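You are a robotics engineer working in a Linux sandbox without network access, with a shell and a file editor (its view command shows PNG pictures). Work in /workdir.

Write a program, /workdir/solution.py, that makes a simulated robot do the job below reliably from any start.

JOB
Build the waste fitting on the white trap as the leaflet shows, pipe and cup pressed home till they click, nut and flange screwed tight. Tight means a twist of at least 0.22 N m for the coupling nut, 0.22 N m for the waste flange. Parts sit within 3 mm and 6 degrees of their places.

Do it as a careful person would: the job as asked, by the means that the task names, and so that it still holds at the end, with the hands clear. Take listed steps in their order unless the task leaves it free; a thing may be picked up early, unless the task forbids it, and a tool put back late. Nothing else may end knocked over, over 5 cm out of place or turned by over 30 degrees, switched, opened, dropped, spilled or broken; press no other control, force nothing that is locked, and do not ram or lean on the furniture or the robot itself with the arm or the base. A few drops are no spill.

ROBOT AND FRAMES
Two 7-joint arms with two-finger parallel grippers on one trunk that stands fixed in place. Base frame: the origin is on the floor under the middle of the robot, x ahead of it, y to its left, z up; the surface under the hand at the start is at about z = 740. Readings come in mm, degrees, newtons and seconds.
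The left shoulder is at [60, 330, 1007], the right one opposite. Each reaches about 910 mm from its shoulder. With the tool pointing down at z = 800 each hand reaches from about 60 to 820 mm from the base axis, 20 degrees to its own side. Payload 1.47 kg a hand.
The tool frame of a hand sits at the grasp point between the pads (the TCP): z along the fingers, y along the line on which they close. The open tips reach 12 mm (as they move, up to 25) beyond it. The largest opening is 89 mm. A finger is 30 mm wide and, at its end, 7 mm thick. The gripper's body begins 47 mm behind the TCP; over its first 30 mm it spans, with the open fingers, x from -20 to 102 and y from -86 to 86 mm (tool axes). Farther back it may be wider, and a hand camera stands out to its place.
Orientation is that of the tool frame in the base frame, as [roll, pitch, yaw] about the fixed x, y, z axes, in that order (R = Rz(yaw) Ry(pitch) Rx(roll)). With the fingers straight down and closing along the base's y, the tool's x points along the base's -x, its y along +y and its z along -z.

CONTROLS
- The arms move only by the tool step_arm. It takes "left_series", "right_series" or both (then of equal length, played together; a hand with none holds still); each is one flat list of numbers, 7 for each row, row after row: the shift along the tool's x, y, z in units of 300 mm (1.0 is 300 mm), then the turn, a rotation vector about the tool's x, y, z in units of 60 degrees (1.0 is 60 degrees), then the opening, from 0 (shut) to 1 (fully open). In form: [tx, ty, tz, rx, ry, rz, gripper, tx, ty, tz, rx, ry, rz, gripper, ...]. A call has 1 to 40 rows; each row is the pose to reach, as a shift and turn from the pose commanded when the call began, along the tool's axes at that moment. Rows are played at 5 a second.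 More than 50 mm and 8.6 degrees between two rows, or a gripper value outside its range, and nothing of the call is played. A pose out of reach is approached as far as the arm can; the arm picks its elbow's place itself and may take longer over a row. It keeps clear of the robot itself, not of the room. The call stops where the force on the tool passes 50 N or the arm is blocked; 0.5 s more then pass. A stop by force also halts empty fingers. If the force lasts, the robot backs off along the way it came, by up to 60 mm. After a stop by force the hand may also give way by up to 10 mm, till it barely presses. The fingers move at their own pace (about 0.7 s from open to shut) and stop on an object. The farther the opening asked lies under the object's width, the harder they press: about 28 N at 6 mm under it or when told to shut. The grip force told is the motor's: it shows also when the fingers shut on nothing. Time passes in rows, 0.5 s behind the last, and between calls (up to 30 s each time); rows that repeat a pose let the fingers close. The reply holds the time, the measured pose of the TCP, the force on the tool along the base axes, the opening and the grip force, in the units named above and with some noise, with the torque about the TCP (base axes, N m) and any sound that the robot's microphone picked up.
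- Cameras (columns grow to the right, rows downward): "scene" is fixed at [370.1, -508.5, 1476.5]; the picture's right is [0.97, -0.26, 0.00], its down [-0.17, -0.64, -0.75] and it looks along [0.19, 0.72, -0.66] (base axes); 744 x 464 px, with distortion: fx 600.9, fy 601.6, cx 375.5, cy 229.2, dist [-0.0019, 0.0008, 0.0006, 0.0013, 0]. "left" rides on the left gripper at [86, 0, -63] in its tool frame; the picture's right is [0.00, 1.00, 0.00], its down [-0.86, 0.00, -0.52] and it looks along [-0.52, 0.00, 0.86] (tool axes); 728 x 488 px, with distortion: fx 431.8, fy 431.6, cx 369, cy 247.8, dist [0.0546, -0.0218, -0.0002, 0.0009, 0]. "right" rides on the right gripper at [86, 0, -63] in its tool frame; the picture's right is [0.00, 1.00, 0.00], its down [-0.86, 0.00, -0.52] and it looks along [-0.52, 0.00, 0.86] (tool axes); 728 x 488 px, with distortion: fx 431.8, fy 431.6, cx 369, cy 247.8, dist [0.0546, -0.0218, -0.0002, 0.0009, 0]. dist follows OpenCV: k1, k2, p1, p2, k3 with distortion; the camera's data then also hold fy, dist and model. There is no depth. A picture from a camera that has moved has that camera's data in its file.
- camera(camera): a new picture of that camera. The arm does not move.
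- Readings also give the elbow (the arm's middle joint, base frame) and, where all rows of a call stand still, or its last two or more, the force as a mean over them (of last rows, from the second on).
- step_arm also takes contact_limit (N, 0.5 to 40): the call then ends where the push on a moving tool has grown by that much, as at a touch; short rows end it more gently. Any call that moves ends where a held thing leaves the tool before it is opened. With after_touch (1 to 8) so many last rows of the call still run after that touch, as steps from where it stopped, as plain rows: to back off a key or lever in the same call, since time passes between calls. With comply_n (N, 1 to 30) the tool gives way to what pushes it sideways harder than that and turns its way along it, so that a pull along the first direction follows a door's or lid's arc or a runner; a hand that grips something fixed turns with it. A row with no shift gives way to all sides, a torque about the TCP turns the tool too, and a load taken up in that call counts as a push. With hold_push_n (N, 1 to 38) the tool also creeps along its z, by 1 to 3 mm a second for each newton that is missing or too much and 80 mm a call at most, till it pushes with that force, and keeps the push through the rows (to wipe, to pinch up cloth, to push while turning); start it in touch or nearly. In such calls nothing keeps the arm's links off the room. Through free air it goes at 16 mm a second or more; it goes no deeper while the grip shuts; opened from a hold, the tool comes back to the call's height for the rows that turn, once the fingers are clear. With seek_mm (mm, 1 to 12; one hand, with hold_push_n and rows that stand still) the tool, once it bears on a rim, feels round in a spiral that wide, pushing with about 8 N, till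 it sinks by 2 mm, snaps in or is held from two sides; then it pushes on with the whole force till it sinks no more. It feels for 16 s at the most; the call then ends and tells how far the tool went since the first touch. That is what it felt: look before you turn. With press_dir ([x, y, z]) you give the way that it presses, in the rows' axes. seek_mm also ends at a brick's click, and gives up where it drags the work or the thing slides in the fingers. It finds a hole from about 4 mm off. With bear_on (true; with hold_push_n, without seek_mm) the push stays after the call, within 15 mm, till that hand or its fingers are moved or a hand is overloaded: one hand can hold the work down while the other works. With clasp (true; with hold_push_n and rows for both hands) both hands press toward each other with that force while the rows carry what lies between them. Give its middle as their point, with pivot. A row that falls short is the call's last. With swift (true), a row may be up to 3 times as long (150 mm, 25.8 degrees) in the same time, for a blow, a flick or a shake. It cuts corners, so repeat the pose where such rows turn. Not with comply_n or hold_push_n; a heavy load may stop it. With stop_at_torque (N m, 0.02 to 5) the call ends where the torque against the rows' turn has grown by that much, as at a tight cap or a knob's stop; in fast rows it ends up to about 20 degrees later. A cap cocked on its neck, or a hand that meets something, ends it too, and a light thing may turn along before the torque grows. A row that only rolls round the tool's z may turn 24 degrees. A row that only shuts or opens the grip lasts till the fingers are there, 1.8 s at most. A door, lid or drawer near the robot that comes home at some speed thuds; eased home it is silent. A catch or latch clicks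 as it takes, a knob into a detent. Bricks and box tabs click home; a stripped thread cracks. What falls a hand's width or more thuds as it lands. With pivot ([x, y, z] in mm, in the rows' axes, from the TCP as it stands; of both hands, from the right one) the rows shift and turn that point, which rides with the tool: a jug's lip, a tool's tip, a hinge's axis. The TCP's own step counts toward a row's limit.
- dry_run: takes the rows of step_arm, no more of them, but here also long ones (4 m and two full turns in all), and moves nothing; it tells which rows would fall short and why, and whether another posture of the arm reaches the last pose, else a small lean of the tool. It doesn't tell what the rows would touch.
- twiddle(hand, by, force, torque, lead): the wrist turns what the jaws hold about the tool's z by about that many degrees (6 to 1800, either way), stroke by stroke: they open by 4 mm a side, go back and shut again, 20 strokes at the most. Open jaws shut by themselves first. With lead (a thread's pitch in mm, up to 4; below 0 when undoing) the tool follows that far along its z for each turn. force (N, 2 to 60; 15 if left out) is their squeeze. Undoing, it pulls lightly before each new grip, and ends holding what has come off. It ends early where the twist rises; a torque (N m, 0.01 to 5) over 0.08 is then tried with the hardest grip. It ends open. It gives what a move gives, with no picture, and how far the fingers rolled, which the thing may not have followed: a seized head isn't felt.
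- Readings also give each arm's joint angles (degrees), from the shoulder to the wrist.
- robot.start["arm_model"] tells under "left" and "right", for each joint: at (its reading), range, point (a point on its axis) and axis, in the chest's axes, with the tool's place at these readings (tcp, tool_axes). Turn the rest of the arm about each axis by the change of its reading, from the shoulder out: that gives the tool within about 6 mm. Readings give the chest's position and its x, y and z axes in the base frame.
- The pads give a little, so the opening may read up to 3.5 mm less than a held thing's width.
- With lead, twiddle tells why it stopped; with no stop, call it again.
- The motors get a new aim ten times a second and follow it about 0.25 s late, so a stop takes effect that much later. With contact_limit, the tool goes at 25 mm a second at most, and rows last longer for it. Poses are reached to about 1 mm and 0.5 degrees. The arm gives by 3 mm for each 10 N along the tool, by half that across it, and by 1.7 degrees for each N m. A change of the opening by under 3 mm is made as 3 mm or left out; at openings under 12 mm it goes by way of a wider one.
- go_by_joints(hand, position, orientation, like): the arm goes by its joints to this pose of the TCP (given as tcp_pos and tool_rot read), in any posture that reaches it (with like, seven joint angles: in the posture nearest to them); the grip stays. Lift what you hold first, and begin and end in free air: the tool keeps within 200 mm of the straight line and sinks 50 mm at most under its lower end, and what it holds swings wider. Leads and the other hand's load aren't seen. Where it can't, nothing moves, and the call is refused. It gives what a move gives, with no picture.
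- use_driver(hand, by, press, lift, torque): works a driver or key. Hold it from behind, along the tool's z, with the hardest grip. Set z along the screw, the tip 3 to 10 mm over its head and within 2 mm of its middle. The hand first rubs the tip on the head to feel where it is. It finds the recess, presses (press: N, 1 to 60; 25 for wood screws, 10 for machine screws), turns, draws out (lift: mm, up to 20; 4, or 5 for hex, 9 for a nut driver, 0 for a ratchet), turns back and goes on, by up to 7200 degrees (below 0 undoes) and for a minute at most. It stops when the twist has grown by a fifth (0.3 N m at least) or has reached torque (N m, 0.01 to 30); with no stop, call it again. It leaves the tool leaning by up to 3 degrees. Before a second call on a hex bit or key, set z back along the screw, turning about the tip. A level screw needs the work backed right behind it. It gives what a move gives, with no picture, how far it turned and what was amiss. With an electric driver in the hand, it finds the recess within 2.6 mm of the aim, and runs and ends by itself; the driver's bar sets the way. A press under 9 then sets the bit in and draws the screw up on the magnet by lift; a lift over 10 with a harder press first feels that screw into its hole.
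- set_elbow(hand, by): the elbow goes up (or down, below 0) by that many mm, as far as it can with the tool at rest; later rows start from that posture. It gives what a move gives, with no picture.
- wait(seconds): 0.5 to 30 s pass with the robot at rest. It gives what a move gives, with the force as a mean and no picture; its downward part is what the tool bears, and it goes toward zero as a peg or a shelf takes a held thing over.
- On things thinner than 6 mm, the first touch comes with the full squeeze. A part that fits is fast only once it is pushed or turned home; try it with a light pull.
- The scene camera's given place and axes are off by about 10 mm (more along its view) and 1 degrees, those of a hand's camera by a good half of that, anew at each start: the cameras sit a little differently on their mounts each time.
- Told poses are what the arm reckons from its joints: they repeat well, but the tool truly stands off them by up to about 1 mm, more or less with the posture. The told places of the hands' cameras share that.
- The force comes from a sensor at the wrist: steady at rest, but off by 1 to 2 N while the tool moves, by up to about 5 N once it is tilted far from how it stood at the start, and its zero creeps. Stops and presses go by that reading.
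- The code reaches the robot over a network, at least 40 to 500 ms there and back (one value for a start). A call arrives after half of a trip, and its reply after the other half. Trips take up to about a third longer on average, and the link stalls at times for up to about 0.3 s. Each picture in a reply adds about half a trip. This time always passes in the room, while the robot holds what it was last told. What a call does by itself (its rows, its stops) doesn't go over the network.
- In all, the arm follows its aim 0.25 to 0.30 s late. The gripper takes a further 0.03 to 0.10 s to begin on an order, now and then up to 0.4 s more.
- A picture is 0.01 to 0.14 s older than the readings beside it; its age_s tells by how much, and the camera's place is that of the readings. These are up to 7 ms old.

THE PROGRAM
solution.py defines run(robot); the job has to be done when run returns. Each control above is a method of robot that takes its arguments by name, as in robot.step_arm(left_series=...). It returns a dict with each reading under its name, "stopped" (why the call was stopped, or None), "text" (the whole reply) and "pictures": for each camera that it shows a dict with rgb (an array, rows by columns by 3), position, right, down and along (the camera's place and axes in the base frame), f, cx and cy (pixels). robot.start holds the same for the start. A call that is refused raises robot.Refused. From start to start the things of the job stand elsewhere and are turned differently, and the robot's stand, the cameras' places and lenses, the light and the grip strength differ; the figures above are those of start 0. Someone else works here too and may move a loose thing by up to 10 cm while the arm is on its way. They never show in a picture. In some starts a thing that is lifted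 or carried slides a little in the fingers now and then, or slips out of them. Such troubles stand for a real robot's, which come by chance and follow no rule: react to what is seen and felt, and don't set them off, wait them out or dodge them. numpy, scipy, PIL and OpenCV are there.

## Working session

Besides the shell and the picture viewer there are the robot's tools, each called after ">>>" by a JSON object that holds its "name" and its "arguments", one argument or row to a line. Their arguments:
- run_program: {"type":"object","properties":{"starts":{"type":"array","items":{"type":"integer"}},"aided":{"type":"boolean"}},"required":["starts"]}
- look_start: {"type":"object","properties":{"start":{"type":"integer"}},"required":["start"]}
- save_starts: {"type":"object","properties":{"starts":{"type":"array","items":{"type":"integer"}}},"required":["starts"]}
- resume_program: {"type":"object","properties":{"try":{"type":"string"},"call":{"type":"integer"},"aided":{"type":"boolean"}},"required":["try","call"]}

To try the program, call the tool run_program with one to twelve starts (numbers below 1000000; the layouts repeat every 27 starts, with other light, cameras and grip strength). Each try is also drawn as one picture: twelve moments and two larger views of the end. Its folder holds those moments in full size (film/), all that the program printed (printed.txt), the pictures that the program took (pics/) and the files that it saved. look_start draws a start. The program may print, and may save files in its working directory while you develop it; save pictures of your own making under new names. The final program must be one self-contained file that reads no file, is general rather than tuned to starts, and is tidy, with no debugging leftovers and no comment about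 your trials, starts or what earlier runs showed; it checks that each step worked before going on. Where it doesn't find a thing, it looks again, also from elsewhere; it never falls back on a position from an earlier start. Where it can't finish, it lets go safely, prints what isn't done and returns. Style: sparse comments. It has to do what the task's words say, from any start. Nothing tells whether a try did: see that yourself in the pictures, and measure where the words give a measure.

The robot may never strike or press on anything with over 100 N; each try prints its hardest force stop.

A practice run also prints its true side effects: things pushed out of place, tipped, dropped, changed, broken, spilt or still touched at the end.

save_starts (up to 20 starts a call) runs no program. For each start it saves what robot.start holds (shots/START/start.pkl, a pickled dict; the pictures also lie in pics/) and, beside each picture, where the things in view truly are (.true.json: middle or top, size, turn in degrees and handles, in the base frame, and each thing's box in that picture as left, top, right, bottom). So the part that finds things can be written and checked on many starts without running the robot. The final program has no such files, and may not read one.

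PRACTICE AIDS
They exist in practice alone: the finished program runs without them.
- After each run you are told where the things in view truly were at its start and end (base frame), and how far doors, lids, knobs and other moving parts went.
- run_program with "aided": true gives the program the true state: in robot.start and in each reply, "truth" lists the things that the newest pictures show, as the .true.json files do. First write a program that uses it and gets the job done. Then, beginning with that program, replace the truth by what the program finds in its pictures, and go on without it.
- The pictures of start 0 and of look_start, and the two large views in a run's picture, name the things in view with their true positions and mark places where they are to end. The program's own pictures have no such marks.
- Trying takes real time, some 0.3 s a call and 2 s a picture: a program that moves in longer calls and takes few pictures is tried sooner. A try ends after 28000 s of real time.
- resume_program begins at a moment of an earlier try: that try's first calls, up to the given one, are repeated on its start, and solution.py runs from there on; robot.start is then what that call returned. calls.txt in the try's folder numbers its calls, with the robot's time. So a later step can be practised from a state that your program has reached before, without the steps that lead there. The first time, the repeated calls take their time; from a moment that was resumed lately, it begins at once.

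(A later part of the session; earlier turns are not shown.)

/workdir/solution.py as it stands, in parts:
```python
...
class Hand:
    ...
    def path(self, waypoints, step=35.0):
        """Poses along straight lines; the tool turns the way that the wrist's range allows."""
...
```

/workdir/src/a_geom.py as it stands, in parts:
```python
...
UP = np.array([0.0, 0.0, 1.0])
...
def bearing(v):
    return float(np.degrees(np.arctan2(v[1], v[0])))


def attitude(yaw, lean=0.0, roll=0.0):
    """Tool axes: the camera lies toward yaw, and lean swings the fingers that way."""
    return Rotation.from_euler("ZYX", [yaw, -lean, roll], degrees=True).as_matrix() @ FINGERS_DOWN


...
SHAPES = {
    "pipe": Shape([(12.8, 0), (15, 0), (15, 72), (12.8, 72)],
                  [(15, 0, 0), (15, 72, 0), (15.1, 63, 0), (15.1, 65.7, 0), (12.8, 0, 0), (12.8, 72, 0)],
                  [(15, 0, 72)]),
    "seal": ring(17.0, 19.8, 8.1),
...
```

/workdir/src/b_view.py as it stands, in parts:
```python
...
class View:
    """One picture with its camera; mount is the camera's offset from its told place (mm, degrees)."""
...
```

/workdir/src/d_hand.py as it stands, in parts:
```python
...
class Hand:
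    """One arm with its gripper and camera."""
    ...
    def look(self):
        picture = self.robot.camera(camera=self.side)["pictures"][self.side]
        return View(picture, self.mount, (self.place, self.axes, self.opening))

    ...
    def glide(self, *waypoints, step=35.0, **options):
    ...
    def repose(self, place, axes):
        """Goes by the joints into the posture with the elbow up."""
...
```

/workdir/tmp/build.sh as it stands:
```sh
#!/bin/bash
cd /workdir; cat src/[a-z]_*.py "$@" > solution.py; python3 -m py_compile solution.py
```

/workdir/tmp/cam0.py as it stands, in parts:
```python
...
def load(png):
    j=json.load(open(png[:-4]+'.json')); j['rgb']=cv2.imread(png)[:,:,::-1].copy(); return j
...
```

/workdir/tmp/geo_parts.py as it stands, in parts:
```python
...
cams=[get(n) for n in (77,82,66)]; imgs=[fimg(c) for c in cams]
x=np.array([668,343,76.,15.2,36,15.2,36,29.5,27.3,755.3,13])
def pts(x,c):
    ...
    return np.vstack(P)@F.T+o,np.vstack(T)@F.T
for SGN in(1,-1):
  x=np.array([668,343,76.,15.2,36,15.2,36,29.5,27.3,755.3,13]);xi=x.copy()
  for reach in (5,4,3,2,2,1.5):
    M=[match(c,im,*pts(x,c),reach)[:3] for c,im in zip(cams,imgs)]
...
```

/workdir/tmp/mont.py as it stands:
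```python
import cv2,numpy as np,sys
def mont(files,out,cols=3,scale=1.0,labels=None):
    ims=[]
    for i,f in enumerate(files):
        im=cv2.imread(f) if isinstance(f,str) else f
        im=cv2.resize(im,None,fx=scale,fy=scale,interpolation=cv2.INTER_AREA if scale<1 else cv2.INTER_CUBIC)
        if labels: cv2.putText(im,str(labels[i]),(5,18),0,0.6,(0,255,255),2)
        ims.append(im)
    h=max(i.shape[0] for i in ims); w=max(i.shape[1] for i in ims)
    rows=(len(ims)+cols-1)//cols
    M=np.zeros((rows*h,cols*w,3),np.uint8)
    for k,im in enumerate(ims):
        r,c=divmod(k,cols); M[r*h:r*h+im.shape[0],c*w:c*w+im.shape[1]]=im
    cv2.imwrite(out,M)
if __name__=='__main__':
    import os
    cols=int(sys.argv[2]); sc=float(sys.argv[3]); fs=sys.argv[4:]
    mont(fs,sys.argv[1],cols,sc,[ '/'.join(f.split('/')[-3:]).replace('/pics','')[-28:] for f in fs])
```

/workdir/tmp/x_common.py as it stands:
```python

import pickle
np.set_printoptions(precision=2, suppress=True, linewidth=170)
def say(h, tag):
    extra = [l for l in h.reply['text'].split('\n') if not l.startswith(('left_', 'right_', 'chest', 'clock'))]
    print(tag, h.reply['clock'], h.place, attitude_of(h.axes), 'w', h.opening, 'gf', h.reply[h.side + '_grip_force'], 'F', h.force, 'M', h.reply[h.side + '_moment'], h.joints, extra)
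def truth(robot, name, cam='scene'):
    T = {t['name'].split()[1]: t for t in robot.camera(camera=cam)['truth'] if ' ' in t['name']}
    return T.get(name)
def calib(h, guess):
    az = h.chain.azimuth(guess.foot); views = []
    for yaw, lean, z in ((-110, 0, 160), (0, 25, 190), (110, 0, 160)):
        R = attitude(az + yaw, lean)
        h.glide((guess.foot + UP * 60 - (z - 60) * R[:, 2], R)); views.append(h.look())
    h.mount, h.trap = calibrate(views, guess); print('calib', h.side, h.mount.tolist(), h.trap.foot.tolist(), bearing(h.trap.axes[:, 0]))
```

```bash
cd /workdir; head -c 3000 runs/008_start8/printed.txt | cut -c1-260; python3 tmp/mont.py tmp/m1.png 3 0.8 $(ls runs/008_start8/pics/*.png | tail -7 | head -6)
```

```text
repose 3.5 [ 480.3 -330.1 1000.4] [ 0. -0. -0.] w 88.8 gf 0.1 F [0.2 0.  0.1] M [0.0, 0.02, 0.0] [  1.7 -10.5  -1.5 122.7  -0.3  67.8   0.2] []
repose 7.0 [ 480.   399.8 1000.2] [ 0.2  0.1 -0.1] w 88.8 gf 0.1 F [-0.2  0.   0.3] M [0.0, -0.02, 0.0] [ -8.4  -9.6  -1.1 121.8   0.   67.7  -9.2] []
calib right [3.119549900855483, -1.985805245347244, 5.619422423446637, -0.0499736621090282, 0.0849554211755829, -0.28603257459818987] [599.456734627891, 50.34963258165651, 739.9398102886935] 0.3036404771017014
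calib left [2.935046660569733, 3.753897397338113, 4.814432445432198, -0.05331320059130941, -0.046216301309232176, 0.01954283273685466] [600.0049858789149, 50.2390904139332, 740.3094079094986] 0.3592216663610455
{'name': 'tail pipe', 'centre': [668.0, 343.0, 756.0], 'size': [31.0, 31.0, 72.0], 'yaw': 76.0, 'tilt': 90, 'foot_top_z': [740.0, 771.0]}
hover 43.5 [611.8 356.9 806.4] [-13.7  45.   -0. ] w 59.9 gf 0.0 F [-0.2  0.3  0.3] M [-0.03, 0.01, -0.03] [-51.6  35.3  46.  140.6   2.7 -26.7 -37. ] ["left joints allow a turn about the tool's z of: [270.0, -320.0]"]
[674.97 347.7  755.99] [-0.97  0.25 -0.  ] 0.055019434525604316 0.15237037199839643
down 47.2 [653.6 353.  772. ] [-14.5  45.1  -0.1] w 45.9 gf 0.4 F [-0.6 -0.2  2.2] M [-0.07, -0.03, -0.04] [-43.1  44.3  39.5 130.2   3.  -26.1 -39.7] ["left joints allow a turn about the tool's z of: [290.0, -320.0]"]
settled 48.0 [652.8 353.7 770.6] [-14.5  45.   -0.1] w 45.9 gf 0.1 F [-0.1  0.3  0.2] M [-0.03, 0.0, -0.03] [-43.   44.3  39.3 130.2   3.1 -26.2 -39.8] ["left joints allow a turn about the tool's z of: [280.0, -320.0]"]
shut 49.7 [653.2 354.1 771.2] [-14.6  45.1   0.1] w 33.5 gf 27.8 F [-0.3  0.2  2.9] M [0.0, -0.03, 0.0] [-43.   44.4  39.3 130.2   3.  -26.4 -39.8] ["left joints allow a turn about the tool's z of: [280.0, -320.0]"]
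lifted 51.3 [652.8 354.4 890.7] [-14.5  45.   -0.1] w 33.2 gf 28.0 F [ 0.1  0.3 -0.1] M [-0.04, 0.01, -0.03] [-56.1  25.2  53.2 133.5   3.2 -10.8 -31.2] ["left joints allow a turn about the tool's z of: [320.0, -360.0]"]
[30.65  0.75 52.3 ] [-0.71  0.   -0.71] [29.54  0.38 53.01] [-0.68  0.   -0.74] 0.13177786693711063
over 56.4 [606.5  61.8 951.7] [ 59.9 -42.5   0.1] w 33.2 gf 27.8 F [ 0.1 -0.1 -0.3] M [0.0, 0.01, -0.02] [ 5.9 38.4  8.4 72.6 35.2 85.  64.8] ["left joints allow a turn about the tool's z of: [280.0, -110.0]"]
over 57.5 [609.4  63.  912.2] [ 59.2 -42.7  -1.4] w 32.7 gf 28.1 F [ 0.   1.1 12.7] M [-0.19, -0.03, -0.05] [ 7.2 40.   6.3 76.2 37.2 80.5 60.3] ["left joints allow a turn about the tool's z of: [280.0, -120.0]"]
[30.46 -0.03 52.69] [-0.68  0.01 -0.73] 0.20818530632337712
settled 62.8 [606.   62.3 895.5] [ 60.2 -43.5   0.6] w 31.6 gf 27.9 F [ 4.2 -2.9 -1.7] M [-0.17, -0.33, 0.09] [ 7.2 41.7  6.4 76.1 37.2 80.7 60.2] ["left joints allow a turn about the tool's z of: [280.0, -120.0]"]
[-1.55  0.05  3.5 ]
in 64.5 [606.1  62.2 893.1] [ 60.3 -43.6   0.9] w 31.6 gf 27.6 F [ 2.9 -2.1  0.8] M [-0.12, -0.19, 0.06] [ 7.2 42.1  6.4 75.8 37.1 80.7 60.2] ["left 
```

View /workdir/tmp/m1.png

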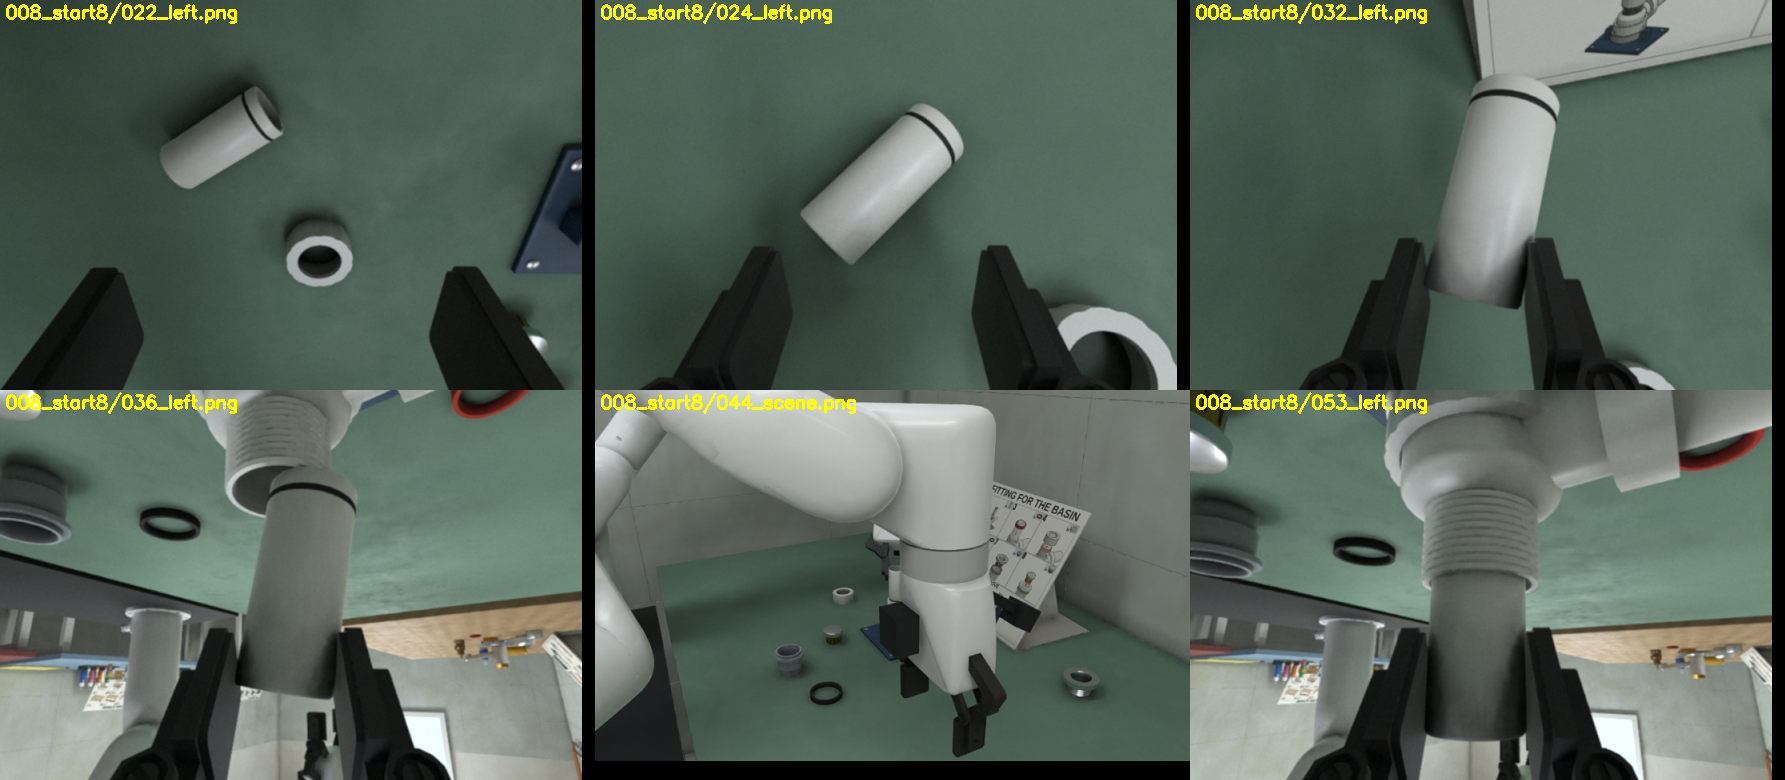

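```bash
cd /workdir; python3 - <<'E'
s=open('tmp/geo_parts.py').read()
a=s.index("out=[]"); b=s.index("# pipe")
s=s[:a]+s[b:]
s=s.replace("for SGN in(1,-1):","for SGN in(1,):").replace("  x=np.array([668,343,76.,","  x=np.array([668,343,YAW,").replace("(5,4,3,2,2,1.5)","(12,9,7,5,4,3,2,2,1.5)")
s=s.replace("# pipe","YAW=float(sys.argv[1])")
open('tmp/geo_pipe.py','w').write(s)
E
for y in 25 32 40; do python3 tmp/geo_pipe.py $y; done
cat > tmp/x2.py <<'E'
def run(robot):
    L, R = Hand(robot, 'left'), Hand(robot, 'right')
    R.repose(np.array([480, -330, 1020.]), attitude(0, 22)); L.repose(np.array([480, 330, 1020.]), attitude(0, 22))
    for h, s in ((L, 1), (R, -1)):
        for x, y in ((480, 330), (660, 330), (660, 70), (480, 70)):
            h.glide((np.array([x, s * y, 1020.]), attitude(0, 22))); h.look()
        h.glide((np.array([380, s * 400, 1020.]), attitude(0)))
E
tmp/build.sh tmp/x_common.py tmp/x2.py
```

```text
1 [667.98 343.18  31.72  16.13  36.    15.2   35.91  29.34  27.11 755.62  13.  ] 0.2603357981213325 457
1 [667.98 343.19  31.72  16.13  35.97  15.2   35.91  29.35  27.12 755.62  13.  ] 0.2690903870365705 457
1 [668.14 342.94  31.7   16.13  35.69  15.2   36.2   29.05  29.05 755.63  13.  ] 0.28498445766633523 455
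```

>>> {"name": "run_program", "arguments": {
  "starts": [27,28,29,30,31,32,33,34,35,36,37,38],
  "aided": true
}}

```text
start 27: the program ran to its end; ended at 28 s after 20 calls; force stops 0; side effects: none; picture: runs/009_start27/film.png
truly, at the start (base frame, mm): pipe seal middle [405.0, 234.0, 744.0], turned -121.0 degrees; waste gasket middle [699.0, -19.0, 744.0], turned 45.0 degrees; basin plug middle [619.0, -109.0, 755.0], turned -152.0 degrees; tail pipe middle [612.0, 256.0, 756.0], turned 157.0 degrees; coupling nut middle [715.0, 392.0, 751.0], turned -138.0 degrees; waste cup middle [523.0, -57.0, 762.0], turned 139.0 degrees; waste flange middle [496.0, 97.0, 754.0], turned -131.0 degrees; leaflet middle [860.0, 47.0, 873.0], turned -91.0 degrees
truly, at the end (base frame, mm): pipe seal middle [405.0, 234.0, 744.0], turned -121.0 degrees; waste gasket middle [699.0, -19.0, 744.0], turned 45.0 degrees; basin plug middle [619.0, -109.0, 755.0], turned -152.0 degrees; tail pipe middle [612.0, 256.0, 756.0], turned 157.0 degrees; coupling nut middle [715.0, 392.0, 751.0], turned -138.0 degrees; waste cup middle [523.0, -57.0, 762.0], turned 139.0 degrees; waste flange middle [496.0, 97.0, 754.0], turned -131.0 degrees

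start 28: the program ran to its end; ended at 27 s after 20 calls; force stops 0; side effects: none; picture: runs/009_start28/film.png
truly, at the start (base frame, mm): pipe seal middle [470.0, 196.0, 744.0], turned -40.0 degrees; waste gasket middle [766.0, 97.0, 744.0], turned 134.0 degrees; basin plug middle [656.0, -135.0, 755.0], turned -79.0 degrees; tail pipe middle [711.0, 269.0, 756.0], turned 3.0 degrees; coupling nut middle [573.0, -83.0, 751.0], turned -146.0 degrees; waste cup middle [482.0, 90.0, 762.0], turned 125.0 degrees; waste flange middle [642.0, -266.0, 754.0], turned -38.0 degrees
truly, at the end (base frame, mm): pipe seal middle [470.0, 196.0, 744.0], turned -40.0 degrees; waste gasket middle [766.0, 97.0, 744.0], turned 134.0 degrees; basin plug middle [656.0, -135.0, 755.0], turned -79.0 degrees; tail pipe middle [711.0, 269.0, 756.0], turned 3.0 degrees; coupling nut middle [573.0, -83.0, 751.0], turned -146.0 degrees; waste cup middle [482.0, 90.0, 762.0], turned 125.0 degrees; waste flange middle [642.0, -266.0, 754.0], turned -38.0 degrees

start 29: the program ran to its end; ended at 32 s after 20 calls; force stops 0; side effects: none; picture: runs/009_start29/film.png
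truly, at the start (base frame, mm): pipe seal middle [701.0, 50.0, 744.0], turned -72.0 degrees; waste gasket middle [708.0, -374.0, 744.0], turned 71.0 degrees; basin plug middle [492.0, -305.0, 755.0], turned 12.0 degrees; tail pipe middle [661.0, 204.0, 756.0], turned -95.0 degrees; coupling nut middle [580.0, 91.0, 751.0], turned -126.0 degrees; waste cup middle [424.0, -49.0, 762.0], turned 36.0 degrees; waste flange middle [468.0, -154.0, 754.0], turned -161.0 degrees
truly, at the end (base frame, mm): pipe seal middle [701.0, 50.0, 744.0], turned -72.0 degrees; waste gasket middle [708.0, -374.0, 744.0], turned 71.0 degrees; basin plug middle [492.0, -305.0, 755.0], turned 12.0 degrees; tail pipe middle [661.0, 204.0, 756.0], turned -95.0 degrees; coupling nut middle [580.0, 91.0, 751.0], turned -126.0 degrees; waste cup middle [424.0, -49.0, 762.0], turned 36.0 degrees; waste flange middle [468.0, -154.0, 754.0], turned -161.0 degrees

start 30: the program ran to its end; ended at 29 s after 20 calls; force stops 0; side effects: none; picture: runs/009_start30/film.png
truly, at the start (base frame, mm): pipe seal middle [567.0, 204.0, 744.0], turned -78.0 degrees; waste gasket middle [456.0, 156.0, 744.0], turned -104.0 degrees; basin plug middle [471.0, -227.0, 755.0], turned 19.0 degrees; tail pipe middle [740.0, 253.0, 756.0], turned -152.0 degrees; coupling nut middle [482.0, 2.0, 751.0], turned 27.0 degrees; waste cup middle [703.0, -38.0, 762.0], turned -126.0 degrees; waste flange middle [676.0, -137.0, 754.0], turned 118.0 degrees
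truly, at the end (base frame, mm): pipe seal middle [567.0, 204.0, 744.0], turned -78.0 degrees; waste gasket middle [456.0, 156.0, 744.0], turned -104.0 degrees; basin plug middle [471.0, -227.0, 755.0], turned 19.0 degrees; tail pipe middle [740.0, 253.0, 756.0], turned -152.0 degrees; coupling nut middle [482.0, 2.0, 751.0], turned 27.0 degrees; waste cup middle [703.0, -38.0, 762.0], turned -126.0 degrees; waste flange middle [676.0, -137.0, 754.0], turned 118.0 degrees

start 31: the program ran to its end; ended at 37 s after 20 calls; force stops 0; side effects: none; picture: runs/009_start31/film.png
truly, at the start (base frame, mm): pipe seal middle [575.0, 217.0, 744.0], turned -130.0 degrees; waste gasket middle [514.0, -177.0, 744.0], turned 122.0 degrees; basin plug middle [716.0, -178.0, 755.0], turned -174.0 degrees; tail pipe middle [589.0, 125.0, 756.0], turned 127.0 degrees; coupling nut middle [716.0, 96.0, 751.0], turned -170.0 degrees; waste cup middle [611.0, -172.0, 762.0], turned -142.0 degrees; waste flange middle [705.0, -384.0, 754.0], turned 136.0 degrees
truly, at the end (base frame, mm): pipe seal middle [575.0, 217.0, 744.0], turned -130.0 degrees; waste gasket middle [514.0, -177.0, 744.0], turned 122.0 degrees; basin plug middle [716.0, -178.0, 755.0], turned -174.0 degrees; tail pipe middle [589.0, 125.0, 756.0], turned 127.0 degrees; coupling nut middle [716.0, 96.0, 751.0], turned -170.0 degrees; waste cup middle [611.0, -172.0, 762.0], turned -142.0 degrees; waste flange middle [705.0, -384.0, 754.0], turned 136.0 degrees

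start 32: the program ran to its end; ended at 29 s after 20 calls; force stops 0; side effects: none; picture: runs/009_start32/film.png
truly, at the start (base frame, mm): pipe seal middle [529.0, 21.0, 744.0], turned -159.0 degrees; waste gasket middle [589.0, -108.0, 744.0], turned -75.0 degrees; basin plug middle [693.0, -213.0, 755.0], turned 36.0 degrees; tail pipe middle [539.0, 245.0, 756.0], turned 52.0 degrees; coupling nut middle [747.0, 205.0, 751.0], turned -152.0 degrees; waste cup middle [666.0, 229.0, 762.0], turned -79.0 degrees; waste flange middle [499.0, 105.0, 754.0], turned 140.0 degrees
truly, at the end (base frame, mm): pipe seal middle [529.0, 21.0, 744.0], turned -159.0 degrees; waste gasket middle [589.0, -108.0, 744.0], turned -75.0 degrees; basin plug middle [693.0, -213.0, 755.0], turned 36.0 degrees; tail pipe middle [539.0, 245.0, 756.0], turned 52.0 degrees; coupling nut middle [747.0, 205.0, 751.0], turned -152.0 degrees; waste cup middle [666.0, 229.0, 762.0], turned -79.0 degrees; waste flange middle [499.0, 105.0, 754.0], turned 140.0 degrees

start 33: the program ran to its end; ended at 28 s after 20 calls; force stops 0; side effects: none; picture: runs/009_start33/film.png
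truly, at the start (base frame, mm): pipe seal middle [716.0, -51.0, 744.0], turned 52.0 degrees; waste gasket middle [575.0, -80.0, 744.0], turned -101.0 degrees; basin plug middle [451.0, -112.0, 755.0], turned -9.0 degrees; tail pipe middle [713.0, 179.0, 756.0], turned 156.0 degrees; coupling nut middle [604.0, 192.0, 751.0], turned 103.0 degrees; waste cup middle [443.0, 58.0, 762.0], turned 125.0 degrees; waste flange middle [583.0, -224.0, 754.0], turned -5.0 degrees
truly, at the end (base frame, mm): pipe seal middle [716.0, -51.0, 744.0], turned 52.0 degrees; waste gasket middle [575.0, -80.0, 744.0], turned -101.0 degrees; basin plug middle [451.0, -112.0, 755.0], turned -9.0 degrees; tail pipe middle [713.0, 179.0, 756.0], turned 156.0 degrees; coupling nut middle [604.0, 192.0, 751.0], turned 103.0 degrees; waste cup middle [443.0, 58.0, 762.0], turned 125.0 degrees; waste flange middle [583.0, -224.0, 754.0], turned -5.0 degrees

start 34: the program ran to its end; ended at 30 s after 20 calls; force stops 0; side effects: none; picture: runs/009_start34/film.png
truly, at the start (base frame, mm): pipe seal middle [538.0, -33.0, 744.0], turned 121.0 degrees; waste gasket middle [443.0, 113.0, 744.0], turned 151.0 degrees; basin plug middle [552.0, -147.0, 755.0], turned -155.0 degrees; tail pipe middle [526.0, 138.0, 756.0], turned 55.0 degrees; coupling nut middle [499.0, 380.0, 751.0], turned 77.0 degrees; waste cup middle [529.0, -239.0, 762.0], turned 150.0 degrees; waste flange middle [680.0, -66.0, 754.0], turned -9.0 degrees
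truly, at the end (base frame, mm): pipe seal middle [538.0, -33.0, 744.0], turned 121.0 degrees; waste gasket middle [443.0, 113.0, 744.0], turned 151.0 degrees; basin plug middle [552.0, -147.0, 755.0], turned -155.0 degrees; tail pipe middle [526.0, 138.0, 756.0], turned 55.0 degrees; coupling nut middle [499.0, 380.0, 751.0], turned 77.0 degrees; waste cup middle [529.0, -239.0, 762.0], turned 150.0 degrees; waste flange middle [680.0, -66.0, 754.0], turned -9.0 degrees

start 35: the program ran to its end; ended at 29 s after 20 calls; force stops 0; side effects: none; picture: runs/009_start35/film.png
truly, at the start (base frame, mm): pipe seal middle [680.0, -43.0, 744.0], turned -177.0 degrees; waste gasket middle [401.0, -64.0, 744.0], turned 22.0 degrees; basin plug middle [478.0, 103.0, 755.0], turned 108.0 degrees; tail pipe middle [668.0, 343.0, 756.0], turned 76.0 degrees; coupling nut middle [572.0, 280.0, 751.0], turned 167.0 degrees; waste cup middle [368.0, 38.0, 762.0], turned -33.0 degrees; waste flange middle [795.0, -257.0, 754.0], turned -97.0 degrees
truly, at the end (base frame, mm): pipe seal middle [680.0, -43.0, 744.0], turned -177.0 degrees; waste gasket middle [401.0, -64.0, 744.0], turned 22.0 degrees; basin plug middle [478.0, 103.0, 755.0], turned 108.0 degrees; tail pipe middle [668.0, 343.0, 756.0], turned 76.0 degrees; coupling nut middle [572.0, 280.0, 751.0], turned 167.0 degrees; waste cup middle [368.0, 38.0, 762.0], turned -33.0 degrees; waste flange middle [795.0, -257.0, 754.0], turned -97.0 degrees

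start 36: the program ran to its end; ended at 31 s after 20 calls; force stops 0; side effects: none; picture: runs/009_start36/film.png
truly, at the start (base frame, mm): pipe seal middle [565.0, 356.0, 744.0], turned 87.0 degrees; waste gasket middle [700.0, -106.0, 744.0], turned -52.0 degrees; basin plug middle [490.0, 125.0, 755.0], turned 58.0 degrees; tail pipe middle [720.0, 298.0, 756.0], turned -120.0 degrees; coupling nut middle [688.0, 451.0, 751.0], turned 95.0 degrees; waste cup middle [728.0, -8.0, 762.0], turned -27.0 degrees; waste flange middle [609.0, -40.0, 754.0], turned 107.0 degrees
truly, at the end (base frame, mm): pipe seal middle [565.0, 356.0, 744.0], turned 87.0 degrees; waste gasket middle [700.0, -106.0, 744.0], turned -52.0 degrees; basin plug middle [490.0, 125.0, 755.0], turned 58.0 degrees; tail pipe middle [720.0, 298.0, 756.0], turned -120.0 degrees; waste cup middle [728.0, -8.0, 762.0], turned -27.0 degrees; waste flange middle [609.0, -40.0, 754.0], turned 107.0 degrees

start 37: the program ran to its end; ended at 31 s after 20 calls; force stops 0; side effects: none; picture: runs/009_start37/film.png
truly, at the start (base frame, mm): pipe seal middle [613.0, 443.0, 744.0], turned 115.0 degrees; waste gasket middle [623.0, -76.0, 744.0], turned -166.0 degrees; basin plug middle [725.0, -64.0, 755.0], turned 31.0 degrees; tail pipe middle [541.0, 328.0, 756.0], turned 62.0 degrees; coupling nut middle [688.0, 320.0, 751.0], turned -110.0 degrees; waste cup middle [519.0, 218.0, 762.0], turned 122.0 degrees; waste flange middle [663.0, -201.0, 754.0], turned 2.0 degrees
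truly, at the end (base frame, mm): pipe seal middle [613.0, 443.0, 744.0], turned 115.0 degrees; waste gasket middle [623.0, -76.0, 744.0], turned -166.0 degrees; basin plug middle [725.0, -64.0, 755.0], turned 31.0 degrees; tail pipe middle [541.0, 328.0, 756.0], turned 62.0 degrees; coupling nut middle [688.0, 320.0, 751.0], turned -110.0 degrees; waste cup middle [519.0, 218.0, 762.0], turned 122.0 degrees; waste flange middle [663.0, -201.0, 754.0], turned 2.0 degrees

start 38: the program ran to its end; ended at 29 s after 20 calls; force stops 0; side effects: none; picture: runs/009_start38/film.png
truly, at the start (base frame, mm): pipe seal middle [523.0, 154.0, 744.0], turned 135.0 degrees; waste gasket middle [475.0, -94.0, 744.0], turned 36.0 degrees; basin plug middle [624.0, -327.0, 755.0], turned -119.0 degrees; tail pipe middle [469.0, 24.0, 756.0], turned -129.0 degrees; coupling nut middle [560.0, 249.0, 751.0], turned -132.0 degrees; waste cup middle [664.0, 74.0, 762.0], turned 165.0 degrees; waste flange middle [706.0, -259.0, 754.0], turned -68.0 degrees
truly, at the end (base frame, mm): pipe seal middle [523.0, 154.0, 744.0], turned 135.0 degrees; waste gasket middle [475.0, -94.0, 744.0], turned 36.0 degrees; basin plug middle [624.0, -327.0, 755.0], turned -119.0 degrees; tail pipe middle [469.0, 24.0, 756.0], turned -129.0 degrees; coupling nut middle [560.0, 249.0, 751.0], turned -132.0 degrees; waste cup middle [664.0, 74.0, 762.0], turned 165.0 degrees; waste flange middle [706.0, -259.0, 754.0], turned -68.0 degrees
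```

```bash
cd /workdir
sed -i 's/"pipe": Shape(\[(12.8, 0), (15, 0), (15, 72), (12.8, 72)\],/"pipe": Shape([(13.8, 0), (16, 0), (16, 72), (13.8, 72)],/; s/\[(15, 0, 0), (15, 72, 0), (15.1, 63, 0), (15.1, 65.7, 0), (12.8, 0, 0), (12.8, 72, 0)\],/[(16, 0, 0), (16, 72, 0), (16.1, 63.1, 0), (16.1, 65.4, 0), (13.8, 0, 0), (13.8, 72, 0)],/; s/\[(15, 0, 72)\]),/[(16, 0, 72)]),/' src/a_geom.py
cat > tmp/t3.py <<'E'
import sys,glob,time; sys.path.insert(0,'tmp')
exec(open('src/a_geom.py').read()+open('src/b_view.py').read())
from cam0 import load
from mont import mont
out=[]
for s,k in [(27,2),(28,6),(31,2),(32,3),(37,2),(38,6)]:
    f=sorted(glob.glob(f'runs/009_start{s}/pics/*.png'))[3+k]; v=View(load(f))
    im=cv2.GaussianBlur(v.image,(0,0),1.0)+4; L=np.log(im); ch=np.dstack([L[...,0]-L[...,1],L[...,2]-L[...,1]])
    g=-(ch[...,0]+ch[...,1]*.7); med=np.median(ch[g>np.median(g)*.7],axis=0); print(f,med,np.median(v.image.reshape(-1,3),axis=0),v.noise)
    d=np.linalg.norm(ch-med,axis=2)/np.linalg.norm(med)
    out+=[cv2.imread(f),cv2.applyColorMap(np.clip(d*200,0,255).astype('u1'),cv2.COLORMAP_JET)]
mont(out,'tmp/m1.png',4,.62)
E
python3 tmp/t3.py
```

```text
runs/009_start27/pics/010_left.png [-0.18144298 -0.18944979] [ 86.23947 101.53436  85.3992 ] 0.9276389956474305
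runs/009_start28/pics/020_right.png [-0.243325   -0.12207937] [ 81.43645  105.016754  92.44719 ] 1.0792949676513672
runs/009_start31/pics/010_left.png [-0.2027657  -0.14878416] [65.02733 79.53555 69.2253 ] 0.8216345191001893
runs/009_start32/pics/012_left.png [-0.19054794 -0.13111353] [74.95755  88.737404 78.54828 ] 1.1669753074645997
runs/009_start37/pics/010_left.png [-0.27312756 -0.13456202] [62.712334 82.63455  72.996574] 0.8087684988975525
runs/009_start38/pics/021_right.png [-0.14359808 -0.19621038] [107.58644  124.90375  102.372925] 1.0167152762413025
```

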